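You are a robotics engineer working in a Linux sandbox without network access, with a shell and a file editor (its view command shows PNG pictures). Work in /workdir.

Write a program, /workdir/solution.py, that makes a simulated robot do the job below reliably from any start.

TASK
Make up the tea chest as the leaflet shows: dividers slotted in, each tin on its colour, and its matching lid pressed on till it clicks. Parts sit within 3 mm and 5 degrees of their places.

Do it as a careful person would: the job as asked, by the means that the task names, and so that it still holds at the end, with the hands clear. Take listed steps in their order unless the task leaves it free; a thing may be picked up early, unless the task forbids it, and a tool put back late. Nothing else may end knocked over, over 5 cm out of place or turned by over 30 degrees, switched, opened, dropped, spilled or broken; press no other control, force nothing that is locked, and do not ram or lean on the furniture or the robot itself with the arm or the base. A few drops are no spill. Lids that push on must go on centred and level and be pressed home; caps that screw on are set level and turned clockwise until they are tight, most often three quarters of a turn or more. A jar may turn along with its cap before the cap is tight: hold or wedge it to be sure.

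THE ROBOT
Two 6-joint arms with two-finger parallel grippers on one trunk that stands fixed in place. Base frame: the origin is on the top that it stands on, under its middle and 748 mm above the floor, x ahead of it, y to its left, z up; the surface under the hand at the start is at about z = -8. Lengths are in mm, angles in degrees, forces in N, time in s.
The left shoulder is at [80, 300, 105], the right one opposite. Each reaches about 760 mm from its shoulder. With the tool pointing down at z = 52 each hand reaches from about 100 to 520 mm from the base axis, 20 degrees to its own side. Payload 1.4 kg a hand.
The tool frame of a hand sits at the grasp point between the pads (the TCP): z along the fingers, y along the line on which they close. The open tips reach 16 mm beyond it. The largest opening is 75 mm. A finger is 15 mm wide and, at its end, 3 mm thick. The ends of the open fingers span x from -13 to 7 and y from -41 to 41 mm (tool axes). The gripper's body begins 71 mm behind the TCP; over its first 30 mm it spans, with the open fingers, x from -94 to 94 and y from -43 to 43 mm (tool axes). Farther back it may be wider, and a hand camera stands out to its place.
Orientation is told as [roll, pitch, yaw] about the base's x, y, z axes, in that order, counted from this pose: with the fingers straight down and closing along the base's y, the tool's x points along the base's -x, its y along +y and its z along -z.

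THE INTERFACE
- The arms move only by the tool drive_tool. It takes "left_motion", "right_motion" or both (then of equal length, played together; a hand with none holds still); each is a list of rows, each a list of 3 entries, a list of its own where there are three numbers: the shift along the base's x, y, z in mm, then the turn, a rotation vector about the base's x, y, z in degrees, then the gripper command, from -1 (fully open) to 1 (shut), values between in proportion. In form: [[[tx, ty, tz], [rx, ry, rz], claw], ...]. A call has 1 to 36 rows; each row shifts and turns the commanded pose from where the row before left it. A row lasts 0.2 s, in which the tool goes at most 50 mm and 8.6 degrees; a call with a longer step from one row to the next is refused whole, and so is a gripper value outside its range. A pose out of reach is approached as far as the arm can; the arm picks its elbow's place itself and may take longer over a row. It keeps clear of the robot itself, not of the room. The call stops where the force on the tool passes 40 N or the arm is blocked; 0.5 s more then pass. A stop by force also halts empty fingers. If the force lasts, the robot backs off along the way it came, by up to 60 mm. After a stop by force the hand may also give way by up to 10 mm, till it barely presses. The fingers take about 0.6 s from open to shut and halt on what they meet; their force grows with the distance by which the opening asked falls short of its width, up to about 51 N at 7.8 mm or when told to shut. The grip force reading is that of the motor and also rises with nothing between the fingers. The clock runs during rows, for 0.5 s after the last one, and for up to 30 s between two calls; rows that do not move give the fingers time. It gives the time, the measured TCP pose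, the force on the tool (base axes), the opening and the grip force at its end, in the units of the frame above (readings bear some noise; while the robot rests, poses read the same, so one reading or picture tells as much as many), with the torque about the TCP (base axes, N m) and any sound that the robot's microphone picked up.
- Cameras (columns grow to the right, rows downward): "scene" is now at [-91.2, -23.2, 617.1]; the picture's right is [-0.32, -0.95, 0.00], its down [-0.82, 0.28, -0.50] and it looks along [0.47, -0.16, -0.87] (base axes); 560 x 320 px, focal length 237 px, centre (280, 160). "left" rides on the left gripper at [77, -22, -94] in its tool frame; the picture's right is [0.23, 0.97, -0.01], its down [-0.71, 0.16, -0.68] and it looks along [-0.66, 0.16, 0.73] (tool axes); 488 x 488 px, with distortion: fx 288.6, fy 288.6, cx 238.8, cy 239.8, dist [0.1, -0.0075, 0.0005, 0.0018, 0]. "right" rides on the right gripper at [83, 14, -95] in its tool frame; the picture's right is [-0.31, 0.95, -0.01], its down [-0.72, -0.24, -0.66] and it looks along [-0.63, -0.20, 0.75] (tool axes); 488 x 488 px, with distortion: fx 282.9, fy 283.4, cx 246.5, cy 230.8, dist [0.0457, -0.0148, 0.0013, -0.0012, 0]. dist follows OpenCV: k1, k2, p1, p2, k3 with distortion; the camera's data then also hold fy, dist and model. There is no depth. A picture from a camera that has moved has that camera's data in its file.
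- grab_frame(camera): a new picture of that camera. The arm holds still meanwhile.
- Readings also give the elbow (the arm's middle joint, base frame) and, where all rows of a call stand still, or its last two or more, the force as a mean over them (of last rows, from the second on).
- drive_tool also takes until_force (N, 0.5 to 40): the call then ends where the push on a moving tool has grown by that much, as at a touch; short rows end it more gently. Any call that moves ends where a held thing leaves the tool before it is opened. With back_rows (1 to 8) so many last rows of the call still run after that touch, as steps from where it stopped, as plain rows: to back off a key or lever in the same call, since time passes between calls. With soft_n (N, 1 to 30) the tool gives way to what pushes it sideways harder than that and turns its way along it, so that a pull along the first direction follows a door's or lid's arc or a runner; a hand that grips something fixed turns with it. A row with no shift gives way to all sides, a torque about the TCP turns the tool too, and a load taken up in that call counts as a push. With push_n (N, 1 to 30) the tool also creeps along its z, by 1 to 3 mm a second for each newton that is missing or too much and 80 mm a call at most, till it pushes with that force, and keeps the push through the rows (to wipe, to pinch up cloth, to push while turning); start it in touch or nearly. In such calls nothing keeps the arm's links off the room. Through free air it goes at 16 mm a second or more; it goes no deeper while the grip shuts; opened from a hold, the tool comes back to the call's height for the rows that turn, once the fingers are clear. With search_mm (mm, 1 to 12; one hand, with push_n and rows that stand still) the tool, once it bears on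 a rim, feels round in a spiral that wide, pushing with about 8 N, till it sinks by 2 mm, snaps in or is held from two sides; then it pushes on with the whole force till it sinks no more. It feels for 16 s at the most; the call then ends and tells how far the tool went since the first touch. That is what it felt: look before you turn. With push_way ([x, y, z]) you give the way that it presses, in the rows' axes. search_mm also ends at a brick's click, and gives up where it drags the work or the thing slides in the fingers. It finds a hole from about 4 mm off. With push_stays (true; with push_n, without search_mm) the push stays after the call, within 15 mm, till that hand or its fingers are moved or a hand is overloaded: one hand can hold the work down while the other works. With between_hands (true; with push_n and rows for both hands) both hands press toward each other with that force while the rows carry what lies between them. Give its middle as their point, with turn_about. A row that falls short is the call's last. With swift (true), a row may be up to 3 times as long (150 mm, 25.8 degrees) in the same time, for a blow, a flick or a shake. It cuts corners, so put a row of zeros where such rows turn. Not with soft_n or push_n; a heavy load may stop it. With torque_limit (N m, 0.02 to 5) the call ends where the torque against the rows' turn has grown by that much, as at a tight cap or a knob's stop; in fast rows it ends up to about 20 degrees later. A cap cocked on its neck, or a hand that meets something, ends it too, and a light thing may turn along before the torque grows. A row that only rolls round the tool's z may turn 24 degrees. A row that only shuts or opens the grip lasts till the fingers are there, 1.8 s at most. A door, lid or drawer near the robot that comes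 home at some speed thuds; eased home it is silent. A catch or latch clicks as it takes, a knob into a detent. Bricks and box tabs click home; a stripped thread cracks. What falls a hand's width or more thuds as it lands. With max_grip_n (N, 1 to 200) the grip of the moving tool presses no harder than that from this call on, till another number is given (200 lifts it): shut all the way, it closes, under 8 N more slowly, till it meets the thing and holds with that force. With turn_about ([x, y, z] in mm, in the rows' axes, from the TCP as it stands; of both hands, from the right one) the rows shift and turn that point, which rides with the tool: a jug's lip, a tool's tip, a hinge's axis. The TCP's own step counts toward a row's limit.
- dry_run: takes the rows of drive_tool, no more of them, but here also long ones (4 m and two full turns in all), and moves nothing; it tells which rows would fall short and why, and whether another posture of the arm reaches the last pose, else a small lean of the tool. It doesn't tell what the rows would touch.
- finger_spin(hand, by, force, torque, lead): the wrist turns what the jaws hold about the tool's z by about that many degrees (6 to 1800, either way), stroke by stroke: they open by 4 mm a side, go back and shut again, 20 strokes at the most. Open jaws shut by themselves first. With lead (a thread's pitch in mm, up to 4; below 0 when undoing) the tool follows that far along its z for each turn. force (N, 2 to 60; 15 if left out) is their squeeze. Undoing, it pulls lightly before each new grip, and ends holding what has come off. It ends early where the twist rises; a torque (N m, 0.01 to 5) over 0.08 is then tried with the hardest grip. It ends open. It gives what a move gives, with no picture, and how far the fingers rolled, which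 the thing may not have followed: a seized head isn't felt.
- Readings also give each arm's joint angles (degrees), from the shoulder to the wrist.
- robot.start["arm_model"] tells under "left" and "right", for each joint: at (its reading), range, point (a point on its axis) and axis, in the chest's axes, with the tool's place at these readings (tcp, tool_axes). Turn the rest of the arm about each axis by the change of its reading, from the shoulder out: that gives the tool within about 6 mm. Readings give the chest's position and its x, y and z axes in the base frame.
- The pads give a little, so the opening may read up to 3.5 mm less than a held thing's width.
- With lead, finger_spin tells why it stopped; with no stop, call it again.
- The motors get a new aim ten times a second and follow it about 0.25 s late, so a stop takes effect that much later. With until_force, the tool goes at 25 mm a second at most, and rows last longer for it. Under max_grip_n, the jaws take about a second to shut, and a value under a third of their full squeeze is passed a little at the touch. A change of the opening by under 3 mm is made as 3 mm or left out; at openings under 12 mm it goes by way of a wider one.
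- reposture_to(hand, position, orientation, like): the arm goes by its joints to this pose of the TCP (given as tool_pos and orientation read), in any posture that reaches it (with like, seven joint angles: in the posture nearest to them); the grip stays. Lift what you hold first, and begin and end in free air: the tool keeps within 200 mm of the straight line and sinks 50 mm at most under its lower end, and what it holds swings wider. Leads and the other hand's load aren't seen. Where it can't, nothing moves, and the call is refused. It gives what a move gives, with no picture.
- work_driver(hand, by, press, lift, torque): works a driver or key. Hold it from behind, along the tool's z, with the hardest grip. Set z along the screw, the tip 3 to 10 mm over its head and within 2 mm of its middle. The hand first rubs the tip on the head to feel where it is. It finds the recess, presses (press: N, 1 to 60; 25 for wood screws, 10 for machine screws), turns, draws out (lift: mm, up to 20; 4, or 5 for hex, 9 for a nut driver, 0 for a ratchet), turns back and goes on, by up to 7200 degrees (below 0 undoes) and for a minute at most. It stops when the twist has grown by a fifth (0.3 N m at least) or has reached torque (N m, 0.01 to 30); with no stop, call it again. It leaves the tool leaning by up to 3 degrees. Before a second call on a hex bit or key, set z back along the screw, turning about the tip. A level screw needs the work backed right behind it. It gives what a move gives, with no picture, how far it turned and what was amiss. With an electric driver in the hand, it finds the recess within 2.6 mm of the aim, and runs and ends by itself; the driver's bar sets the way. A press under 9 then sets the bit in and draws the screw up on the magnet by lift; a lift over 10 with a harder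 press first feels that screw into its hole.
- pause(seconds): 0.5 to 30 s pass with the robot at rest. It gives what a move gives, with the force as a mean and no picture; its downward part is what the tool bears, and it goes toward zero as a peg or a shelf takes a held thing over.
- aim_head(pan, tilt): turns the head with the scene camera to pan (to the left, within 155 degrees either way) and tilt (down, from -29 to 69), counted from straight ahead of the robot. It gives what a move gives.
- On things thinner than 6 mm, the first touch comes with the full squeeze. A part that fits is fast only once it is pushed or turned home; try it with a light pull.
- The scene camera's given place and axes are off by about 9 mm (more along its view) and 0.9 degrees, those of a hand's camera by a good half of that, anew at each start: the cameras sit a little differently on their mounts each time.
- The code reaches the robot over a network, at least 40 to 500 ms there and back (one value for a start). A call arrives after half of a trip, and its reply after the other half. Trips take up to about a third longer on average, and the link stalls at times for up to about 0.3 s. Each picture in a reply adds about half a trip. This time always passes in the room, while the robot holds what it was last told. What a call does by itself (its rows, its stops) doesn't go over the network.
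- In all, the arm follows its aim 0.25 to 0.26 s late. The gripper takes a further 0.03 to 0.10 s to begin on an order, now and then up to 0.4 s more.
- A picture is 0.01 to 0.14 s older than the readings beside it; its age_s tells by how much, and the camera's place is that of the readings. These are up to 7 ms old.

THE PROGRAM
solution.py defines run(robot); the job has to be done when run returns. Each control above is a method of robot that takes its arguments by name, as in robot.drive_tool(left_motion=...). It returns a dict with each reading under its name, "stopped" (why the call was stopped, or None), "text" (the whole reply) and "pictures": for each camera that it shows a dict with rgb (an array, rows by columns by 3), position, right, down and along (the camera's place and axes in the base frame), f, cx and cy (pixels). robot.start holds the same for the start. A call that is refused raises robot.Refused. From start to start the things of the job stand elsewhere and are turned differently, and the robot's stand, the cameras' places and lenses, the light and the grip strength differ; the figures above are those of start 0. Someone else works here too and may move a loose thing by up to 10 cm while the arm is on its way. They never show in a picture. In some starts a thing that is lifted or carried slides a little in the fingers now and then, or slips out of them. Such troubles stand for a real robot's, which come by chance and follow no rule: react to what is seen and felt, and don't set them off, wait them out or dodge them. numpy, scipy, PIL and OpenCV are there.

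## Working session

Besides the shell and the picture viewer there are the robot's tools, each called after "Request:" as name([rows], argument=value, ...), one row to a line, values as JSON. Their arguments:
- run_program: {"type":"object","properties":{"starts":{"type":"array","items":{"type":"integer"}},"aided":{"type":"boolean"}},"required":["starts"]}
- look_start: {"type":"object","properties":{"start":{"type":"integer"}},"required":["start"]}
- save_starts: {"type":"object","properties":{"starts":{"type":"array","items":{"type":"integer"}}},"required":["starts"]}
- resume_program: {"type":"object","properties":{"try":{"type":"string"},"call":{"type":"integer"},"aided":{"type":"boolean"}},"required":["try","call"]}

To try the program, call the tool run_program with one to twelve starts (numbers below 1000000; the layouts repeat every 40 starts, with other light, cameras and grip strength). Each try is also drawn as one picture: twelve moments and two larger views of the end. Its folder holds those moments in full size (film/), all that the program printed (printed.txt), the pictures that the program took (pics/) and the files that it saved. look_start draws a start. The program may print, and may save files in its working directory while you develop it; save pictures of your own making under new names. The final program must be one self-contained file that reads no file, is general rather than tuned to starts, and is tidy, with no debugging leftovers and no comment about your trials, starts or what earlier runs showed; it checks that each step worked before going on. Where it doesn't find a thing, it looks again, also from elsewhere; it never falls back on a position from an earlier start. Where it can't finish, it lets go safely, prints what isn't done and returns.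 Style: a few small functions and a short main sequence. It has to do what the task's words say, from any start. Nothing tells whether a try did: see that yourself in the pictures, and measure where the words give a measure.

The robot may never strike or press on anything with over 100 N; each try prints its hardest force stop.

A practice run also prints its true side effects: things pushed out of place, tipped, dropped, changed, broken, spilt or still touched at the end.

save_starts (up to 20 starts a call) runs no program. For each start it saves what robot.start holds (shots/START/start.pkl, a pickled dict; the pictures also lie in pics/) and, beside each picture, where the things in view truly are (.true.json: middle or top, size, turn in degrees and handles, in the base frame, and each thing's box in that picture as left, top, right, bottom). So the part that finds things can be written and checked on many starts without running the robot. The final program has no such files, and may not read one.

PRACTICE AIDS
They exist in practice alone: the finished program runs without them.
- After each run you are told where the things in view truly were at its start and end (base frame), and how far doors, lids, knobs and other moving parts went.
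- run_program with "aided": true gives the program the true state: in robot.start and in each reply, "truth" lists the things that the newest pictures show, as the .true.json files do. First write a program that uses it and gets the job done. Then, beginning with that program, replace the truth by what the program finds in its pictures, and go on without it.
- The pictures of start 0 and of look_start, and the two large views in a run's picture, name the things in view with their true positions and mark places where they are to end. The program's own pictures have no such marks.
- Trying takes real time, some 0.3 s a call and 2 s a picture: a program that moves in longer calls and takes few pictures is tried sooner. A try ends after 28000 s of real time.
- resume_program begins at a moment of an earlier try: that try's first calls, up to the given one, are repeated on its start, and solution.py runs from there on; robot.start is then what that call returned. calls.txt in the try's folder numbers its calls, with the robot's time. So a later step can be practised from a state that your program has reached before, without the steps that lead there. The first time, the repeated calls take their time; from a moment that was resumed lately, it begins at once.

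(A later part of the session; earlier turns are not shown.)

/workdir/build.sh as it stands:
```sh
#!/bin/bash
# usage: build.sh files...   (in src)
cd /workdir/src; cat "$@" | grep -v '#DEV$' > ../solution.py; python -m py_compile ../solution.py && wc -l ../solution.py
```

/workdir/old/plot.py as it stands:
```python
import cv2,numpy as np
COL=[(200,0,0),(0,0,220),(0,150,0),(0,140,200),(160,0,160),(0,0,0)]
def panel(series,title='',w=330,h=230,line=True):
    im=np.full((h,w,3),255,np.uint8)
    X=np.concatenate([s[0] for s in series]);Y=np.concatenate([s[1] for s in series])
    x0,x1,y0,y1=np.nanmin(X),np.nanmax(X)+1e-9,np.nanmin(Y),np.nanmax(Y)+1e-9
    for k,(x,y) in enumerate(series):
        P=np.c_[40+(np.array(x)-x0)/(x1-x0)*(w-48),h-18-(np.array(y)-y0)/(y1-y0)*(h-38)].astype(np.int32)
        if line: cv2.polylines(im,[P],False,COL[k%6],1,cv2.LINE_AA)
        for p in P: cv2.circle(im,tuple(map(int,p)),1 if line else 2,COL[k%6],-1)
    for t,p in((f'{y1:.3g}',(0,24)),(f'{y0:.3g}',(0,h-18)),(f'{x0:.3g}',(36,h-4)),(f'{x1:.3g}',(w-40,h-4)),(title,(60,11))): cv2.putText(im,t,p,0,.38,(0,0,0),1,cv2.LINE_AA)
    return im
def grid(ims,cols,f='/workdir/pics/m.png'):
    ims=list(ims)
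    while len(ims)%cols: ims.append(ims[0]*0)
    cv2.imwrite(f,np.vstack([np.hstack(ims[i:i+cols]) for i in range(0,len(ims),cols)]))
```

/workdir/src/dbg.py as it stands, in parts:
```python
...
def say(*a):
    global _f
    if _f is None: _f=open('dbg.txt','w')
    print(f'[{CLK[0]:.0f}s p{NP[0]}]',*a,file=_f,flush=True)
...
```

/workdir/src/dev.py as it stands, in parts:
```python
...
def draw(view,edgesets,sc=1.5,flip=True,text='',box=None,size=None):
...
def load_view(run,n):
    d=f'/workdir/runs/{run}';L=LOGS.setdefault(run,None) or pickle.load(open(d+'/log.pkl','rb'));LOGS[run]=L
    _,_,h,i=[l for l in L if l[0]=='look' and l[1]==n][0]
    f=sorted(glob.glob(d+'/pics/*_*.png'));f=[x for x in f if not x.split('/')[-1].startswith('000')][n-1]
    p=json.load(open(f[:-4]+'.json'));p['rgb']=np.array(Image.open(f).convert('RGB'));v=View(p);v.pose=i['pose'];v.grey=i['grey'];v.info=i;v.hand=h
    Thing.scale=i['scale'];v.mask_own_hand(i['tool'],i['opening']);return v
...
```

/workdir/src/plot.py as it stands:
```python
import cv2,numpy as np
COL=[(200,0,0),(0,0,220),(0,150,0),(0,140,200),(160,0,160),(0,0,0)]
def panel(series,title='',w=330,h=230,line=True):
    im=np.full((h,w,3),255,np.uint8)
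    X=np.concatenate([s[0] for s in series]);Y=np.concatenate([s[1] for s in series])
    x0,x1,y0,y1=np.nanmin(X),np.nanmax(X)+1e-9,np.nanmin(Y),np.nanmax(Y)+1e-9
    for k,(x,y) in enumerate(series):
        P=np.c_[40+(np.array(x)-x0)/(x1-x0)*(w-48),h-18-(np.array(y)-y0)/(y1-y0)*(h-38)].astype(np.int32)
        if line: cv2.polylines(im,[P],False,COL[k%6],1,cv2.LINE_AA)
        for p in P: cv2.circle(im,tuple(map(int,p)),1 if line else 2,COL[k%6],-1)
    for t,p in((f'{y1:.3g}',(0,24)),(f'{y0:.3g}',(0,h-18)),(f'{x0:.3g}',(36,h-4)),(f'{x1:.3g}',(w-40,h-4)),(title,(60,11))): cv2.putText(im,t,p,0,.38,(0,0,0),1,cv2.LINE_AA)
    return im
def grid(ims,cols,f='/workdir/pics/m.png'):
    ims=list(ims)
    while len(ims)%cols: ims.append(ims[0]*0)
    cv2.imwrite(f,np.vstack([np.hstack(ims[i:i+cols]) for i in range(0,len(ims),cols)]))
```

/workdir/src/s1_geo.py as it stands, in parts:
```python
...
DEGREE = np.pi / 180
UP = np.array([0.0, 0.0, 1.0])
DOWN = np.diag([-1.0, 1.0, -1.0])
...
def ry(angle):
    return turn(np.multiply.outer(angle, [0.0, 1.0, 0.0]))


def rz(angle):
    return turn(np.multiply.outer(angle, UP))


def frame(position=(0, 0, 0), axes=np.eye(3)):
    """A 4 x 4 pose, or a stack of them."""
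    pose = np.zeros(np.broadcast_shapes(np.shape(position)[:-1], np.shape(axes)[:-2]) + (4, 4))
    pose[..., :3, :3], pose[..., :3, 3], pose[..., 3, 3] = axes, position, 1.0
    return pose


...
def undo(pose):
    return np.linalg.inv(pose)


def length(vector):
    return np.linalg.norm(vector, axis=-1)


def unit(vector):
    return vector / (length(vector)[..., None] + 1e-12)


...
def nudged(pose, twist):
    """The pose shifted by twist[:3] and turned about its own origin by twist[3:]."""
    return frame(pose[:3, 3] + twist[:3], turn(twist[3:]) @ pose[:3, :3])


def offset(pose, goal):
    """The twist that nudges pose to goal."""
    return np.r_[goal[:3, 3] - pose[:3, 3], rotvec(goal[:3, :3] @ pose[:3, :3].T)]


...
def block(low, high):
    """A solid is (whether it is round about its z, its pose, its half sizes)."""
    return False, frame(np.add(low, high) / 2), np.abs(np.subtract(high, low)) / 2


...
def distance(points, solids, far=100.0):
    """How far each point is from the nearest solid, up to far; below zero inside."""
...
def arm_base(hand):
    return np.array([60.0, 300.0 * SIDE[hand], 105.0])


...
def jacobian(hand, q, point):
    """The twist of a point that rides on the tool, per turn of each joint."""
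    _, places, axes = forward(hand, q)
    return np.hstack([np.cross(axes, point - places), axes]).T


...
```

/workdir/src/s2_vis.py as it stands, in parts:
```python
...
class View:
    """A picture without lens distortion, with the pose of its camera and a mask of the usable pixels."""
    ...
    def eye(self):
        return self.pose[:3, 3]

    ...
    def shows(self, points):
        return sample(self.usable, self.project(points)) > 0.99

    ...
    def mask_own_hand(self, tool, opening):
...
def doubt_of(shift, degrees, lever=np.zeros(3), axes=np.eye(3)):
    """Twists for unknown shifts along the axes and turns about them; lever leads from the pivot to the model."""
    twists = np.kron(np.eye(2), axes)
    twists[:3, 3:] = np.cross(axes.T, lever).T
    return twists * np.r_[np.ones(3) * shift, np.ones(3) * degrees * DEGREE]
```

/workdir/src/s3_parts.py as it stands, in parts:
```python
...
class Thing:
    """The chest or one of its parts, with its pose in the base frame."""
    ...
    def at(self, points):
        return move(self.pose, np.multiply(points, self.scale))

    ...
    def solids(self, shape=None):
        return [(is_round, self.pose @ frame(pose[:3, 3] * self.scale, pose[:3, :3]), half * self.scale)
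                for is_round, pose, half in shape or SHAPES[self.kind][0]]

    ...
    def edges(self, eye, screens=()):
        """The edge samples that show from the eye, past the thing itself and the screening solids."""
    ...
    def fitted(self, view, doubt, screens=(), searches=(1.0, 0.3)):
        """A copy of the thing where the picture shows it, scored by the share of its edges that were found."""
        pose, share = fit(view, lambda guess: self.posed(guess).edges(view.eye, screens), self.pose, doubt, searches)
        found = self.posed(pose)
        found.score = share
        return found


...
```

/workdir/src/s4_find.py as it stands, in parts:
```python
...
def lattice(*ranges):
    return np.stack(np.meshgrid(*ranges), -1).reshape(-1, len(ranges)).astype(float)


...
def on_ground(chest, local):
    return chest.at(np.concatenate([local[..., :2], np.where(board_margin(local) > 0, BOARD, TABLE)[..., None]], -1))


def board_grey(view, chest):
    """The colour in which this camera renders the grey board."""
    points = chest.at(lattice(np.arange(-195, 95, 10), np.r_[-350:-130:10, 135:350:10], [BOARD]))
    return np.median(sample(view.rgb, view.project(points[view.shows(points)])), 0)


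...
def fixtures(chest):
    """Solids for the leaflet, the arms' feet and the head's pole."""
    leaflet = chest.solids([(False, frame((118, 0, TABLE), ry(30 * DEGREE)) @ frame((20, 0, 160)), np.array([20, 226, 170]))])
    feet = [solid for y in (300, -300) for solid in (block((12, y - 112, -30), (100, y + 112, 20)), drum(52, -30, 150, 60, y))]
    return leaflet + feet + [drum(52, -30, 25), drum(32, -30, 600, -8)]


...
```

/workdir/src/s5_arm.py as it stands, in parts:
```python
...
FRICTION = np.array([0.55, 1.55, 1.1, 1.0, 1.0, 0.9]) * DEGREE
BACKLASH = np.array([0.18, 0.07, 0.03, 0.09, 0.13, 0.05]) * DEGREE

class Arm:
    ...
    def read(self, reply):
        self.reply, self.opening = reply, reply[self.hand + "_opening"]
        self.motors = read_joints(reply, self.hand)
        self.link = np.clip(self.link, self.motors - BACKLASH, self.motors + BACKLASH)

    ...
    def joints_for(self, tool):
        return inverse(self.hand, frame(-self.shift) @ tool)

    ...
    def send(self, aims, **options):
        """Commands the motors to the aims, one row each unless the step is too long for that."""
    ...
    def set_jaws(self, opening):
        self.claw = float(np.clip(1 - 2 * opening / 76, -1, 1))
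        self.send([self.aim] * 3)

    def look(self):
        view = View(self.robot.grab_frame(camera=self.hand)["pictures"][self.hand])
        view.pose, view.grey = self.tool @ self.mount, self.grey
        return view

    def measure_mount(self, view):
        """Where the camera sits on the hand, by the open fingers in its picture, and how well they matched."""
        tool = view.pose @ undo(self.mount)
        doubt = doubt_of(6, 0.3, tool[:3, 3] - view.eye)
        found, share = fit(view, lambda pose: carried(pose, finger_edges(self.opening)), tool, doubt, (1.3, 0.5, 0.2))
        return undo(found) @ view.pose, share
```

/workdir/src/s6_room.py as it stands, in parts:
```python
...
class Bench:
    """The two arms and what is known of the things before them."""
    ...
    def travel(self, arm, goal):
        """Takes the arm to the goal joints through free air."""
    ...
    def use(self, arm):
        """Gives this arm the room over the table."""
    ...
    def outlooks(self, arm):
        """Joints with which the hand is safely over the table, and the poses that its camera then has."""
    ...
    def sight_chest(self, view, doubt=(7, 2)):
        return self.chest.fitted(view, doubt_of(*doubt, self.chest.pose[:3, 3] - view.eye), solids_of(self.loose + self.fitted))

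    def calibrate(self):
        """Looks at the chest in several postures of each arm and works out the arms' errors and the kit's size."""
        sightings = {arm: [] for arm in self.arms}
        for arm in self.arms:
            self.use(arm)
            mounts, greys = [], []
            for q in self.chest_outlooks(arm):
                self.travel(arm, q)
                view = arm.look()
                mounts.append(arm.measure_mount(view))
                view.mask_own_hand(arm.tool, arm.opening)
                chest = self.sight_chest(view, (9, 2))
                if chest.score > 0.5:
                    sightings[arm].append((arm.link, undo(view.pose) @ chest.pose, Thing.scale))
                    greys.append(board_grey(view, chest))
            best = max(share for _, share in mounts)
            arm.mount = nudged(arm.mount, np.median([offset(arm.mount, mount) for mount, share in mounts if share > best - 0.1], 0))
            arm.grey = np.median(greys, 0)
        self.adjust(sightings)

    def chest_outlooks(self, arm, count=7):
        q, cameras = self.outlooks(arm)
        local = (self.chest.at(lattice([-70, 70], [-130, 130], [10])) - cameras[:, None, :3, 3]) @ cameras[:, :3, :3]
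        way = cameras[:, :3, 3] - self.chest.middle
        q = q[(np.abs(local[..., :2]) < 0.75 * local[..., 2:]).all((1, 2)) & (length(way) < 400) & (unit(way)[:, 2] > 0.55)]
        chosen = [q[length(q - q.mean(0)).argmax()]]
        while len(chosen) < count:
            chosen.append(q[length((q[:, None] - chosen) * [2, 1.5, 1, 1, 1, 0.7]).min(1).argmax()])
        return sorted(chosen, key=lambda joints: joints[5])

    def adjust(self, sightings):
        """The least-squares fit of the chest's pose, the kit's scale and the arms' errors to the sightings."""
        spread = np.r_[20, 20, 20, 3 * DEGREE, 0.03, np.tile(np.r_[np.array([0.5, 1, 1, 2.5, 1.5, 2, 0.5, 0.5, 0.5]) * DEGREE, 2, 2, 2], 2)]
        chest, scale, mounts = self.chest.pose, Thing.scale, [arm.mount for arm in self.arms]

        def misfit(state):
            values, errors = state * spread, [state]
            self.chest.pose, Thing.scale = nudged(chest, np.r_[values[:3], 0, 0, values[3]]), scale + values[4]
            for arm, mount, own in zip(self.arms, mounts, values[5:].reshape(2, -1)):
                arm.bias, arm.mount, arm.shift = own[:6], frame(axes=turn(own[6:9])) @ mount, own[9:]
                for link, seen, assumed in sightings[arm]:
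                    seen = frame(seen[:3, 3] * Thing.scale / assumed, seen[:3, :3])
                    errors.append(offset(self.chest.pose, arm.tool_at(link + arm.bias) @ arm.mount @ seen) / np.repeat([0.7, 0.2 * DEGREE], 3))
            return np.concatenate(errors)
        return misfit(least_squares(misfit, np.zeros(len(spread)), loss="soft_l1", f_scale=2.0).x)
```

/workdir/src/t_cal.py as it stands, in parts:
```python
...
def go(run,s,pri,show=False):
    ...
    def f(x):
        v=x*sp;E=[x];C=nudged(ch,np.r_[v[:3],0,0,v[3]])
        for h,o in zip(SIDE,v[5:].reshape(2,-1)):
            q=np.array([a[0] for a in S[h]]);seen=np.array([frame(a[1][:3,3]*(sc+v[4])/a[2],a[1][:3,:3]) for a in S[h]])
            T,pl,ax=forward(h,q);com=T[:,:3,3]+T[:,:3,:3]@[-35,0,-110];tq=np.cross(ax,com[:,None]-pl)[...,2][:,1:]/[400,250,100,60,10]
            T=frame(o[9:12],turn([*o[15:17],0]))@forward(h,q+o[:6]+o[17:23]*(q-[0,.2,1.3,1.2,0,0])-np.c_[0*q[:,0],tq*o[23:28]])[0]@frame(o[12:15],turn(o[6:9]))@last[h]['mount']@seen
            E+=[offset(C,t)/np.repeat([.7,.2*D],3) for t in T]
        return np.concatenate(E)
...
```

View /workdir/pics/m.png

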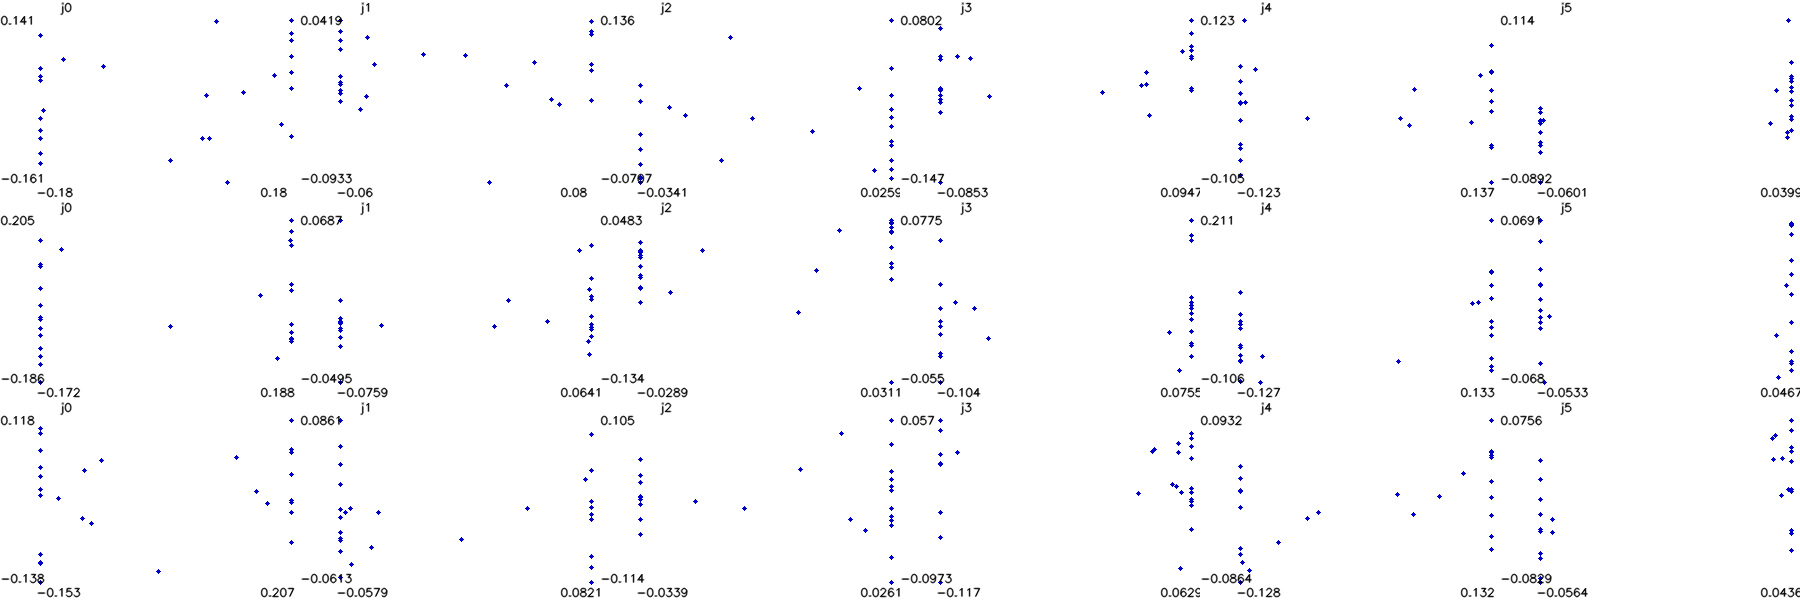

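```bash
cd /workdir/src; python - <<'E'
s=open('s6_room.py').read()
a=s.index("    def calibrate(self):");b=s.index("    def adjust(")
s=s[:a]+'''    def calibrate(self):
        """Looks at the chest in several postures of each arm and works out the arms' errors and the kit's size."""
        sightings = {arm: [] for arm in self.arms}
        for arm in self.arms:
            self.use(arm)
            mounts, greys = [], []
            for q in self.chest_outlooks(arm):
                self.travel(arm, q)
                view = arm.look()
                mounts.append(arm.measure_mount(view))
                view.mask_own_hand(arm.tool, arm.opening)
                chest = self.sight_chest(view, (9, 2))
                if chest.score > 0.55:
                    sightings[arm].append((arm.link, undo(view.pose) @ chest.pose, Thing.scale))
                    greys.append(board_grey(view, chest))
            best = max(share for _, share in mounts)
            arm.mount = nudged(arm.mount, np.median([offset(arm.mount, mount) for mount, share in mounts if share > best - 0.1], 0))
            arm.grey = np.median(greys, 0)
        self.adjust(sightings)

    def chest_outlooks(self, arm, count=7):
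        q, cameras = self.outlooks(arm)
        shown = arm.would_show(cameras, self.chest.at(lattice([-55, 0, 55], np.linspace(-115, 115, 7), [10])), 400, 0.5).mean(1)
        q = q[shown >= min(0.85, np.sort(shown)[-25])]
        chosen = [q[length(q - q.mean(0)).argmax()]]
        while len(chosen) < count:
            chosen.append(q[length((q[:, None] - chosen) * [2, 1.5, 1, 1, 1, 0.7]).min(1).argmax()])
        return sorted(chosen, key=lambda joints: joints[5])

'''+s[b:]
open('s6_room.py','w').write(s)
s=open('s5_arm.py').read()
s=s.replace('''    def measure_mount(''','''    def would_show(self, cameras, points, reach, steepness, margin=4):
        """For each camera pose, which of the points would show beside the fingers, near and from steeply enough above."""
        view = View(self.robot.start["pictures"][self.hand])
        view.pose = np.eye(4)
        view.mask_own_hand(undo(self.mount), self.opening)
        view.usable = cv2.erode(view.usable, np.ones((2 * margin + 1,) * 2), borderValue=0)
        ways = points - cameras[:, None, :3, 3]
        return view.shows(ways @ cameras[:, :3, :3]) & (length(ways) < reach) & (unit(ways)[..., 2] < -steepness)

    def measure_mount(''')
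s=s.replace("BACKLASH = np.array([0.18, 0.07, 0.03, 0.09, 0.13, 0.05]) * DEGREE","BACKLASH = np.zeros(6)")
open('s5_arm.py','w').write(s)
E
cat > x1.py <<'E'
def run(robot):
    b=Bench(robot);b.calibrate()
    rng=np.random.default_rng(0);arm=b.arms[1]
    p=b.chest.at([-60,-60,110]);d=p-arm_base(arm.hand);T=frame(p,rz(np.arctan2(d[1],d[0]))@ry(-22*DEGREE)@DOWN)
    b.travel(arm,arm.joints_for(T));say('q',arm.q/DEGREE)
    for relax in (1,0):
      for k in range(20):
        G=nudged(T,rng.normal(size=6)*[1,1,1,.005,.005,.005]*2.5);q=arm.joints_for(G)-arm.bias;w=np.sign(q-arm.motors);c=arm.leads.mean(0)
        arm.send([q+c+w*FRICTION]*3+[q+c]*relax);m=arm.motors;arm.look();arm.read(robot.pause(seconds=1.));arm.look();say(relax,(m-q)/DEGREE,(arm.motors-m)/DEGREE)
    ground=on_ground(b.chest,lattice(np.arange(-290,200,30),np.arange(-510,511,30)))+15*UP
    ground=ground[distance(ground,fixtures(b.chest)+b.chest.solids([block((-62,-119,-9),(300,119,50))]))>15]
    for arm in b.arms[::-1]:
        b.use(arm);arm.set_jaws(8);q,cams=b.outlooks(arm)
        mine=ground[(ground[:,1]>0)==(arm.hand=='left')];S=arm.would_show(cams,mine,430,.6,25);un=np.ones(len(mine),bool)
        while (S@(1.*un)).max()>3:
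            i=(S@(1.*un)).argmax();b.travel(arm,q[i]);arm.look();un&=~S[i];say('sweep',len(mine),un.sum())
E
../build.sh s[1-6]_*.py x1.py dbg.py
```

```text
1016 ../solution.py
```

Request:
run_program(starts=[6,9,18,30], aided=true)

```text
start 6: the program ran to its end; ended at 385 s after 240 calls; force stops 0; side effects: none; picture: runs/011_start6/film.png
truly, at the start (base frame, mm): long divider middle [275.0, 52.0, 23.0], turned 94.0 degrees; short divider middle [216.0, 186.0, 23.0], turned 94.0 degrees; short divider middle [227.0, 48.0, 23.0], turned 94.0 degrees; short divider middle [254.0, -88.0, 23.0], turned 94.0 degrees; black tea tin middle [458.0, 386.0, 32.0], turned -83.0 degrees; yellow tea tin middle [293.0, 323.0, 32.0], turned 173.0 degrees; blue tea tin middle [285.0, 231.0, 32.0], turned 153.0 degrees; orange tea tin middle [444.0, 264.0, 32.0], turned 41.0 degrees; green tea tin middle [329.0, 452.0, 22.0], turned 15.0 degrees; white tea tin middle [354.0, 298.0, 32.0], turned -12.0 degrees; black tin lid middle [331.0, -377.0, -1.0], turned -175.0 degrees; yellow tin lid middle [466.0, -286.0, 10.0], turned 42.0 degrees; blue tin lid middle [339.0, -263.0, 10.0], turned -141.0 degrees; red tin lid middle [299.0, -178.0, 10.0], turned 158.0 degrees; orange tin lid middle [482.0, -372.0, -1.0], turned -123.0 degrees; green tin lid middle [192.0, -80.0, 10.0], turned -163.0 degrees
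truly, at the end (base frame, mm): long divider middle [275.0, 52.0, 23.0], turned 94.0 degrees; short divider middle [216.0, 186.0, 23.0], turned 94.0 degrees; short divider middle [227.0, 48.0, 23.0], turned 94.0 degrees; short divider middle [254.0, -88.0, 23.0], turned 94.0 degrees; black tea tin middle [458.0, 386.0, 32.0], turned -83.0 degrees; yellow tea tin middle [293.0, 323.0, 32.0], turned 173.0 degrees; blue tea tin middle [285.0, 231.0, 32.0], turned 153.0 degrees; red tea tin middle [247.0, 452.0, 22.0], turned -104.0 degrees; orange tea tin middle [444.0, 264.0, 32.0], turned 41.0 degrees; green tea tin middle [329.0, 452.0, 22.0], turned 15.0 degrees; white tea tin middle [354.0, 298.0, 32.0], turned -12.0 degrees; purple tea tin middle [132.0, 361.0, 22.0], turned 9.0 degrees; black tin lid middle [331.0, -377.0, -1.0], turned -175.0 degrees; yellow tin lid middle [466.0, -286.0, 10.0], turned 42.0 degrees; blue tin lid middle [339.0, -263.0, 10.0], turned -141.0 degrees; red tin lid middle [299.0, -178.0, 10.0], turned 158.0 degrees
calls 240 pics 107 real 248 cpu 6 clock 384.9

start 9: the program ran to its end; ended at 365 s after 234 calls; force stops 0; side effects: none; picture: runs/011_start9/film.png
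truly, at the start (base frame, mm): long divider middle [331.0, -161.0, 29.0], turned 104.0 degrees; short divider middle [248.0, -32.0, 29.0], turned 75.0 degrees; short divider middle [282.0, -173.0, 29.0], turned 104.0 degrees; short divider middle [316.0, -313.0, 29.0], turned -46.0 degrees; black tea tin middle [277.0, 194.0, 39.0], turned 95.0 degrees; yellow tea tin middle [335.0, 291.0, 19.0], turned 6.0 degrees; blue tea tin middle [303.0, 17.0, 39.0], turned 110.0 degrees; red tea tin middle [127.0, 119.0, 19.0], turned 106.0 degrees; orange tea tin middle [440.0, 33.0, 39.0], turned 107.0 degrees; green tea tin middle [235.0, 250.0, 19.0], turned 14.0 degrees; white tea tin middle [472.0, 137.0, 39.0], turned 113.0 degrees; purple tea tin middle [313.0, 91.0, 39.0], turned 71.0 degrees; black tin lid middle [394.0, -357.0, 15.0], turned -89.0 degrees; yellow tin lid middle [564.0, -337.0, 15.0], turned -135.0 degrees; blue tin lid middle [372.0, -635.0, 4.0], turned 163.0 degrees; red tin lid middle [488.0, -397.0, 15.0], turned -65.0 degrees
truly, at the end (base frame, mm): long divider middle [331.0, -161.0, 29.0], turned 104.0 degrees; short divider middle [248.0, -32.0, 29.0], turned 75.0 degrees; short divider middle [282.0, -173.0, 29.0], turned 104.0 degrees; short divider middle [316.0, -313.0, 29.0], turned -46.0 degrees; black tea tin middle [277.0, 194.0, 39.0], turned 95.0 degrees; yellow tea tin middle [335.0, 291.0, 19.0], turned 6.0 degrees; blue tea tin middle [303.0, 17.0, 39.0], turned 110.0 degrees; red tea tin middle [127.0, 119.0, 19.0], turned 106.0 degrees; orange tea tin middle [440.0, 33.0, 39.0], turned 107.0 degrees; green tea tin middle [235.0, 250.0, 19.0], turned 14.0 degrees; white tea tin middle [472.0, 137.0, 39.0], turned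 113.0 degrees; purple tea tin middle [313.0, 91.0, 39.0], turned 71.0 degrees; black tin lid middle [394.0, -357.0, 15.0], turned -89.0 degrees; yellow tin lid middle [564.0, -337.0, 15.0], turned -135.0 degrees; blue tin lid middle [372.0, -635.0, 4.0], turned 163.0 degrees; red tin lid middle [488.0, -397.0, 15.0], turned -65.0 degrees
calls 234 pics 105 real 235 cpu 6 clock 364.5

start 18: the program ran to its end; ended at 361 s after 229 calls; force stops 0; side effects: none; picture: runs/011_start18/film.png
truly, at the start (base frame, mm): long divider middle [304.0, 90.0, 21.0], turned 93.0 degrees; short divider middle [249.0, 227.0, 21.0], turned 93.0 degrees; short divider middle [256.0, 88.0, 21.0], turned -87.0 degrees; short divider middle [263.0, -52.0, 21.0], turned 93.0 degrees; black tea tin middle [362.0, 355.0, 31.0], turned 148.0 degrees; yellow tea tin middle [360.0, 267.0, 31.0], turned -103.0 degrees; blue tea tin middle [448.0, 273.0, 31.0], turned -163.0 degrees; red tea tin middle [324.0, 518.0, 12.0], turned -178.0 degrees; orange tea tin middle [211.0, 400.0, 31.0], turned 164.0 degrees; green tea tin middle [143.0, 330.0, 12.0], turned 97.0 degrees; white tea tin middle [449.0, 379.0, 31.0], turned 52.0 degrees; purple tea tin middle [463.0, 501.0, 24.0], turned 82.0 degrees; black tin lid middle [470.0, -210.0, 8.0], turned -142.0 degrees; yellow tin lid middle [367.0, -139.0, 8.0], turned 116.0 degrees; blue tin lid middle [293.0, -351.0, -3.0], turned 85.0 degrees; red tin lid middle [510.0, -163.0, 8.0], turned -111.0 degrees
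truly, at the end (base frame, mm): long divider middle [304.0, 90.0, 21.0], turned 93.0 degrees; short divider middle [249.0, 227.0, 21.0], turned 93.0 degrees; short divider middle [256.0, 88.0, 21.0], turned -87.0 degrees; short divider middle [263.0, -52.0, 21.0], turned 93.0 degrees; black tea tin middle [362.0, 355.0, 31.0], turned 148.0 degrees; yellow tea tin middle [360.0, 267.0, 31.0], turned -103.0 degrees; blue tea tin middle [448.0, 273.0, 31.0], turned -163.0 degrees; red tea tin middle [324.0, 518.0, 12.0], turned -178.0 degrees; orange tea tin middle [211.0, 400.0, 31.0], turned 164.0 degrees; green tea tin middle [143.0, 330.0, 12.0], turned 97.0 degrees; white tea tin middle [449.0, 379.0, 31.0], turned 52.0 degrees; purple tea tin middle [463.0, 501.0, 24.0], turned 82.0 degrees; black tin lid middle [470.0, -210.0, 8.0], turned -142.0 degrees; yellow tin lid middle [367.0, -139.0, 8.0], turned 116.0 degrees; blue tin lid middle [293.0, -351.0, -3.0], turned 85.0 degrees; red tin lid middle [510.0, -163.0, 8.0], turned -111.0 degrees
Traceback (most recent call last):
  File "solution.py", line 1013, in run
    try: _run(r)
         ~~~~^^^
  File "solution.py", line 961, in run
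    i=(S@(1.*un)).argmax();b.travel(arm,q[i]);arm.look();un&=~S[i];say('sweep',len(mine),un.sum())
                           ~~~~~~~~^^^^^^^^^^
  File "solution.py", line 873, in travel
    arm.glide(*routes[int(np.argmax(gaps))], goal)
    ~~~~~~~~~^^^^^^^^^^^^^^^^^^^^^^^^^^^^^^^^^^^^^
  File "solution.py", line 777, in glide
    self.follow(np.array([np.interp((1 - np.cos(shares)) / 2 * marks[-1], marks, joint) for joint in knots.T]).T)
    ~~~~~~~~~~~^^^^^^^^^^^^^^^^^^^^^^^^^^^^^^^^^^^^^^^^^^^^^^^^^^^^^^^^^^^^^^^^^^^^^^^^^^^^^^^^^^^^^^^^^^^^^^^^^^
  File "solution.py", line 768, in follow
    self.send([*aims, aims[-1], aims[-1], motors[-1] + self.leads.mean(0)])
    ~~~~~~~~~^^^^^^^^^^^^^^^^^^^^^^^^^^^^^^^^^^^^^^^^^^^^^^^^^^^^^^^^^^^^^^
  File "solution.py", line 987, in <lambda>
    h=lambda *a,**k:g(f,*a,**k)
                    ~^^^^^^^^^^
  File "solution.py", line 994, in _send
    try: return f(s,aims,**k)
                ~^^^^^^^^^^^^
  File "solution.py", line 760, in send
    raise Setback(reason)
<run_path>.Setback: a pose was out of reach

calls 229 pics 100 real 231 cpu 6 clock 360.5

start 30: the program ran to its end; ended at 391 s after 239 calls; force stops 0; side effects: none; picture: runs/011_start30/film.png
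truly, at the start (base frame, mm): long divider middle [319.0, 239.0, 27.0], turned 78.0 degrees; short divider middle [300.0, 389.0, 27.0], turned 78.0 degrees; short divider middle [271.0, 249.0, 27.0], turned 78.0 degrees; short divider middle [242.0, 108.0, 27.0], turned 78.0 degrees; black tea tin middle [435.0, 560.0, 37.0], turned 171.0 degrees; yellow tea tin middle [407.0, 504.0, 37.0], turned -166.0 degrees; blue tea tin middle [529.0, 397.0, 37.0], turned -50.0 degrees; red tea tin middle [344.0, 594.0, 37.0], turned 95.0 degrees; orange tea tin middle [463.0, 392.0, 37.0], turned -24.0 degrees; green tea tin middle [556.0, 638.0, 18.0], turned 164.0 degrees; white tea tin middle [236.0, 473.0, 18.0], turned 83.0 degrees; purple tea tin middle [652.0, 483.0, 18.0], turned -100.0 degrees; black tin lid middle [204.0, 143.0, 14.0], turned -24.0 degrees; yellow tin lid middle [470.0, 10.0, 14.0], turned 136.0 degrees; blue tin lid middle [157.0, -144.0, 8.0], turned -159.0 degrees; red tin lid middle [443.0, -63.0, 14.0], turned -116.0 degrees
truly, at the end (base frame, mm): long divider middle [319.0, 238.0, 27.0], turned 78.0 degrees; short divider middle [300.0, 389.0, 27.0], turned 78.0 degrees; short divider middle [271.0, 249.0, 27.0], turned 78.0 degrees; short divider middle [242.0, 108.0, 27.0], turned 78.0 degrees; orange tea tin middle [463.0, 392.0, 37.0], turned -24.0 degrees; green tea tin middle [556.0, 638.0, 18.0], turned 164.0 degrees; white tea tin middle [236.0, 473.0, 18.0], turned 83.0 degrees; black tin lid middle [204.0, 143.0, 14.0], turned -24.0 degrees; yellow tin lid middle [470.0, 10.0, 14.0], turned 136.0 degrees; blue tin lid middle [157.0, -144.0, 8.0], turned -159.0 degrees; red tin lid middle [443.0, -63.0, 14.0], turned -116.0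 degrees; orange tin lid middle [389.0, -205.0, 3.0], turned -35.0 degrees; green tin lid middle [356.0, 42.0, 14.0], turned 78.0 degrees; white tin lid middle [258.0, -167.0, 3.0], turned 170.0 degrees; purple tin lid middle [449.0, -125.0, 14.0], turned 114.0 degrees; tea chest work board middle [383.0, 225.0, 8.0], turned -102.0 degrees
calls 239 pics 106 real 289 cpu 6 clock 390.5
```

```bash
cd /workdir/src; grep -h "call\|calib" ../runs/011*/dbg.txt | cut -c1-300; grep -h "sweep" ../runs/011_start6/dbg.txt | tr '\n' ' '; echo; grep "\] [01] \[" ../runs/011_start6/dbg.txt | sed -n '1,6p;25,32p'; cat > t.py <<'E'
from t_cal import *
base=dict(rot=.5,base=2,ms=1e-3,br=1e-3,gain=1e-6,grav=1e-4)
for ch in ({},dict(ms=5),dict(br=1),dict(gain=.02),dict(grav=1),dict(ms=5,br=1,gain=.02,grav=1)):
    print(ch)
    for s in (6,9,18,30): go('011',s,{**base,**ch},len(ch)>1)
for run in ('011_start6','011_start9'):
    Q=[];M=[]
    for n in range(15,95):
        v=load_view(run,n);c=Thing('chest',v.info['chest']);f=c.fitted(v,doubt_of(5,1,c.pose[:3,3]-v.eye))
        T=c.pose@undo(f.pose)@v.info['tool'];e=offset(v.info['tool'],T);Q.append(np.linalg.solve(jacobian(v.hand,v.info['q'],T[:3,3]),e)/DEGREE);M.append(v.info['motors']/DEGREE)
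    Q=np.array(Q).reshape(2,20,2,6);M=np.array(M).reshape(2,20,2,6)
    for r in (0,1):
        w=np.sign(np.diff(M[r,:,1],axis=0));y=Q[r,1:,1];b=[np.polyfit(w[:,j],y[:,j],1)[0] for j in range(6)]
        print(run,'relax' if r==0 else 'hold','std first',Q[r,:,0].std(0),'second',Q[r,:,1].std(0),'true drift',(Q+M)[r,:,1].__sub__((Q+M)[r,:,0]).std(0),'backlash',np.array(b),'rest',(y-w*b).std(0))
E
python t.py | cut -c1-330
```

```text
[139s p14] calib scale 1.0202 [430.26  94.19  -4.61] [6, 5] rms [2.33 2.33 1.43 0.3  0.92 0.45]
[358s p100] call 227 drive_tool ["left hand out of reach, approached as far as the arm can: row 31 (row 31: the arm would meet the robot's body; short by 5.0 mm and 4.0 degrees)"]
[136s p14] calib scale 1.0375 [441.3  220.94   9.71] [6, 5] rms [0.87 0.88 0.58 0.18 0.14 0.14]
[134s p14] calib scale 1.0063 [385.24  59.6   10.1 ] [7, 4] rms [0.58 0.67 0.47 0.2  0.19 0.12]
[129s p14] calib scale 1.0496 [ 448.15 -134.64   13.46] [7, 5] rms [0.47 0.59 0.72 0.32 0.81 0.09]
[276s p95] sweep 230 138 [280s p96] sweep 230 84 [284s p97] sweep 230 46 [294s p98] sweep 230 25 [300s p99] sweep 230 13 [310s p100] sweep 230 5 [318s p101] sweep 230 1 [338s p102] sweep 242 136 [354s p103] sweep 242 68 [368s p104] sweep 242 28 [374s p105] sweep 242 15 [379s p106] sweep 242 6 [385s p107] sweep 242 2 
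[143s p16] 1 [-0.03 -0.33  0.01 -0.2   0.01 -0.26] [-0.01  0.01  0.   -0.    0.01 -0.  ]
[146s p18] 1 [-0.1   0.05  0.4  -0.3   0.05  0.03] [-0.02 -0.01  0.01  0.01  0.01 -0.  ]
[149s p20] 1 [-0.08 -0.14  0.23  0.05 -0.2   0.12] [-0.01  0.   -0.   -0.01  0.   -0.  ]
[152s p22] 1 [-0.18 -0.1   0.7  -0.33 -0.26 -0.26] [ 0.03 -0.   -0.    0.    0.09  0.  ]
[156s p24] 1 [-0.04 -0.13  0.26 -0.46  0.14  0.16] [-0.03  0.    0.    0.   -0.03  0.01]
[159s p26] 1 [-0.02 -0.24  0.35 -0.06 -0.06  0.19] [-0.01 -0.    0.    0.    0.01 -0.  ]
[219s p64] 0 [-0.19 -0.05  0.81 -0.5   0.28 -0.16] [ 0.    0.   -0.   -0.01 -0.   -0.1 ]
[222s p66] 0 [ 0.25  0.1   0.41 -0.4   0.58  0.39] [-0.01  0.   -0.02  0.08  0.   -0.  ]
[225s p68] 0 [-0.2  -0.04  0.4  -0.36  0.01 -0.12] [ 0.    0.02  0.01 -0.    0.    0.  ]
[228s p70] 0 [ 0.36 -0.44  0.77 -0.44 -0.2   0.31] [-0.03 -0.02  0.01 -0.18 -0.09 -0.  ]
[231s p72] 0 [-0.26  0.37  0.28 -0.46 -0.23 -0.38] [ 0.   -0.01  0.01  0.02 -0.    0.  ]
[234s p74] 0 [ 0.28 -0.28  0.4  -0.07  0.36  0.45] [ 0.03  0.01 -0.01 -0.01  0.09  0.  ]
[237s p76] 0 [-0.13  0.01  0.34 -0.5  -0.4  -0.22] [ 0.    0.01 -0.01  0.09 -0.    0.  ]
[240s p78] 0 [ 0.2   0.13  0.25 -0.22  0.07  0.22] [-0.02  0.   -0.   -0.01  0.01  0.1 ]
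{}
6 cost 23 [0.57 0.68 0.48 0.19 0.2  0.13] [385.14  59.54  10.18] 1.0064
9 cost 60 [0.47 0.58 0.71 0.31 0.82 0.1 ] [ 447.91 -134.9    13.52] 1.0495
18 cost 159 [2.28 2.35 1.42 0.3  0.91 0.46] [430.67  94.18  -4.89] 1.0213
30 cost 31 [0.86 0.89 0.57 0.18 0.14 0.14] [441.52 220.86   9.63] 1.0375
{'ms': 5}
6 cost 20 [0.4  0.47 0.46 0.2  0.2  0.1 ] [384.35  59.67  12.02] 1.0085
9 cost 58 [0.44 0.49 0.71 0.31 0.8  0.09] [ 447.87 -133.74   14.61] 1.0535
18 cost 149 [2.09 2.54 1.07 0.33 0.88 0.5 ] [429.39  95.08  -1.3 ] 1.0144
30 cost 22 [0.64 0.55 0.64 0.14 0.13 0.14] [440.43 218.17  13.35] 1.043
{'br': 1}
6 cost 15 [0.44 0.66 0.24 0.13 0.14 0.11] [384.12  59.32  11.98] 1.0073
9 cost 38 [0.44 0.63 0.41 0.14 0.7  0.06] [ 445.76 -134.54   16.25] 1.0479
18 cost 155 [2.09 2.24 1.42 0.29 0.99 0.47] [429.21  94.18  -2.4 ] 1.0209
30 cost 23 [0.8  0.75 0.43 0.12 0.11 0.14] [441.11 221.83  12.21] 1.0379
{'gain': 0.02}
6 cost 17 [0.39 0.45 0.38 0.19 0.2  0.08] [385.77  59.87  11.27] 1.0094
9 cost 46 [0.42 0.81 0.6  0.19 0.66 0.14] [ 448.8  -133.93   17.53] 1.0459
18 cost 144 [2.01 2.55 1.09 0.23 0.92 0.45] [432.3   91.53  -0.68] 1.0222
30 cost 18 [0.51 0.61 0.5  0.14 0.14 0.12] [441.02 219.31  13.07] 1.0411
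{'grav': 1}
6 cost 17 [0.37 0.37 0.39 0.21 0.17 0.07] [385.91  59.74   9.33] 1.0092
9 cost 49 [0.52 0.7  0.87 0.19 0.67 0.1 ] [ 448.76 -133.71   15.39] 1.0444
18 cost 149 [2.17 2.31 1.28 0.26 0.9  0.49] [431.81  93.04  -2.07] 1.0237
30 cost 21 [0.53 0.7  0.5  0.14 0.13 0.11] [441.71 220.59   9.98] 1.0403
{'ms': 5, 'br': 1, 'gain': 0.02, 'grav': 1}
6 cost 6 [0.13 0.19 0.12 0.12 0.08 0.04] [383.58  59.78  11.6 ] 1.0113
   bias [ 0.04  0.24 -0.02  1.22  0.45  1.6 ] rot [0.08 0.08 0.09] base [ 0.19 -0.47  0.13] ms [ 0.33 -0.16 -2.  ] br [ 0.12 -0.63] gain% [-0.15  0.35  0.38  0.81  0.18 -0.  ] grav [0.28 0.07 0.59 0.46 0.02]
   bias [ 0.08  0.21  0.13  1.78  1.13 -1.  ] rot [ 0.02 -0.01 -0.06] base [-0.17  0.47 -0.14] ms [ 0.44 -0.08 -2.56] br [-0.25 -0.28] gain% [-0.35  0.19  0.16  0.17  0.    0.15] grav [ 0.02  0.12  0.12 -0.01  0.43]
9 cost 29 [0.4  0.31 0.28 0.12 0.57 0.05] [ 444.74 -133.24   18.29] 1.0485
   bias [-0.13  0.18  0.3  -0.21  0.58  0.43] rot [ 0.04 -0.06  0.03] base [-1.1  -0.45 -0.15] ms [-0.43  0.2  -0.88] br [-0.09 -1.08] gain% [-0.35  0.64  0.24 -0.34 -0.11 -0.02] grav [0.25 0.06 0.08 0.34 0.13]
   bias [-0.81  0.41  0.26  1.12 -1.18  0.84] rot [ 0.   -0.37  0.05] base [1.14 0.44 0.1 ] ms [ 1.27 -0.31 -1.39] br [ 0.57 -1.15] gain% [-0.29  0.5   0.94  0.81 -0.19  0.08] grav [ 0.49  0.02 -0.28  0.01  0.14]
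18 cost 124 [1.61 2.92 0.89 0.26 0.76 0.42] [428.91  93.27   7.97] 1.0104
   bias [-0.11  1.48 -0.55 -1.85  2.12  3.19] rot [-0.22  0.05  0.17] base [0.26 0.95 0.54] ms [-1.44 -1.38 -4.47] br [ 0.01 -0.28] gain% [-0.99 -3.58 -1.62 -0.63 -0.4  -0.03] grav [ 0.64 -0.79  0.22 -0.6  -0.26]
   bias [ 0.39 -0.15  0.22 -1.91  0.65 -2.36] rot [-0.11  0.15 -0.12] base [-0.25 -0.94 -0.67] ms [-1.9  -0.98  3.44] br [-0.7  -0.43] gain% [-1.35  1.98  1.06 -0.57  1.14 -0.75] grav [-0.32 -0.01 -0.27  1.35 -1.16]
30 cost 9 [0.35 0.37 0.22 0.08 0.07 0.09] [438.57 219.17  15.65] 1.0447
   bias [ 0.23  0.17  0.06 -0.05 -1.35  0.21] rot [-0.02  0.13  0.01] base [ 0.52  0.04 -0.19] ms [ 0.01 -0.05 -2.48] br [ 0.02 -0.42] gain% [-0.28  0.46 -0.31 -0.06 -0.19  0.02] grav [-0.04 -0.12  0.49  0.08  0.13]
   bias [ 0.11 -0.25  0.2  -2.54 -0.52  1.32] rot [-0.02  0.02  0.08] base [-0.49 -0.02  0.13] ms [ 1.63 -0.41 -2.27] br [-0.48 -0.16] gain% [ 0.85  1.02 -0.09 -0.34  0.2   0.17] grav [-0.41  0.17  0.42  0.34  0.37]
011_start6 relax std first [0.08 0.06 0.08 0.06 0.06 0.08] second [0.07 0.06 0.07 0.06 0.05 0.06] true drift [0.03 0.04 0.06 0.05 0.04 0.04] backlash [ 0.01  0.02  0.03 -0.01  0.02  0.02] rest [0.07 0.06 0.07 0.06 0.05 0.06]
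011_start6 hold std first [0.17 0.05 0.07 0.06 0.12 0.08] second [0.18 0.06 0.09 0.07 0.13 0.08] true drift [0.02 0.03 0.06 0.08 0.06 0.06] backlash [-0.18 -0.04  0.04  0.01 -0.12 -0.05] rest [0.04 0.05 0.07 0.07 0.05 0.06]
011_start9 relax std first [0.09 0.04 0.05 0.04 0.05 0.05] second [0.09 0.04 0.05 0.04 0.03 0.05] true drift [0.01 0.   0.01 0.01 0.01 0.01] backlash [-0.08  0.02 -0.01 -0.01  0.   -0.  ] rest [0.04 0.04 0.04 0.04 0.03 0.05]
011_start9 hold std first [0.2  0.05 0.06 0.06 0.12 0.08] second [0.2  0.05 0.05 0.05 0.13 0.08] true drift [0.01 0.01 0.03 0.06 0.02 0.05] backlash [-0.18 -0.03 -0.   -0.02 -0.12 -0.07] rest [0.09 0.03 0.05 0.04 0.05 0.04]
```

```bash
cd /workdir/src
cat > t.py <<'E'
from dev import *
ims=[]
for run,ns in (('011_start18',range(1,15)),('011_start9',range(8,15))):
  for n in ns:
    v=load_view(run,n);c=Thing('chest',v.info['chest']);f=c.fitted(v,doubt_of(9,2,c.pose[:3,3]-v.eye))
    ims.append(draw(v,[f.edges(v.eye)[::3],c.edges(v.eye)[::8]],.56,True,f'{n} {f.score:.2f}'))
grid(ims,7)
E
python t.py
```

```text
(no output)
```

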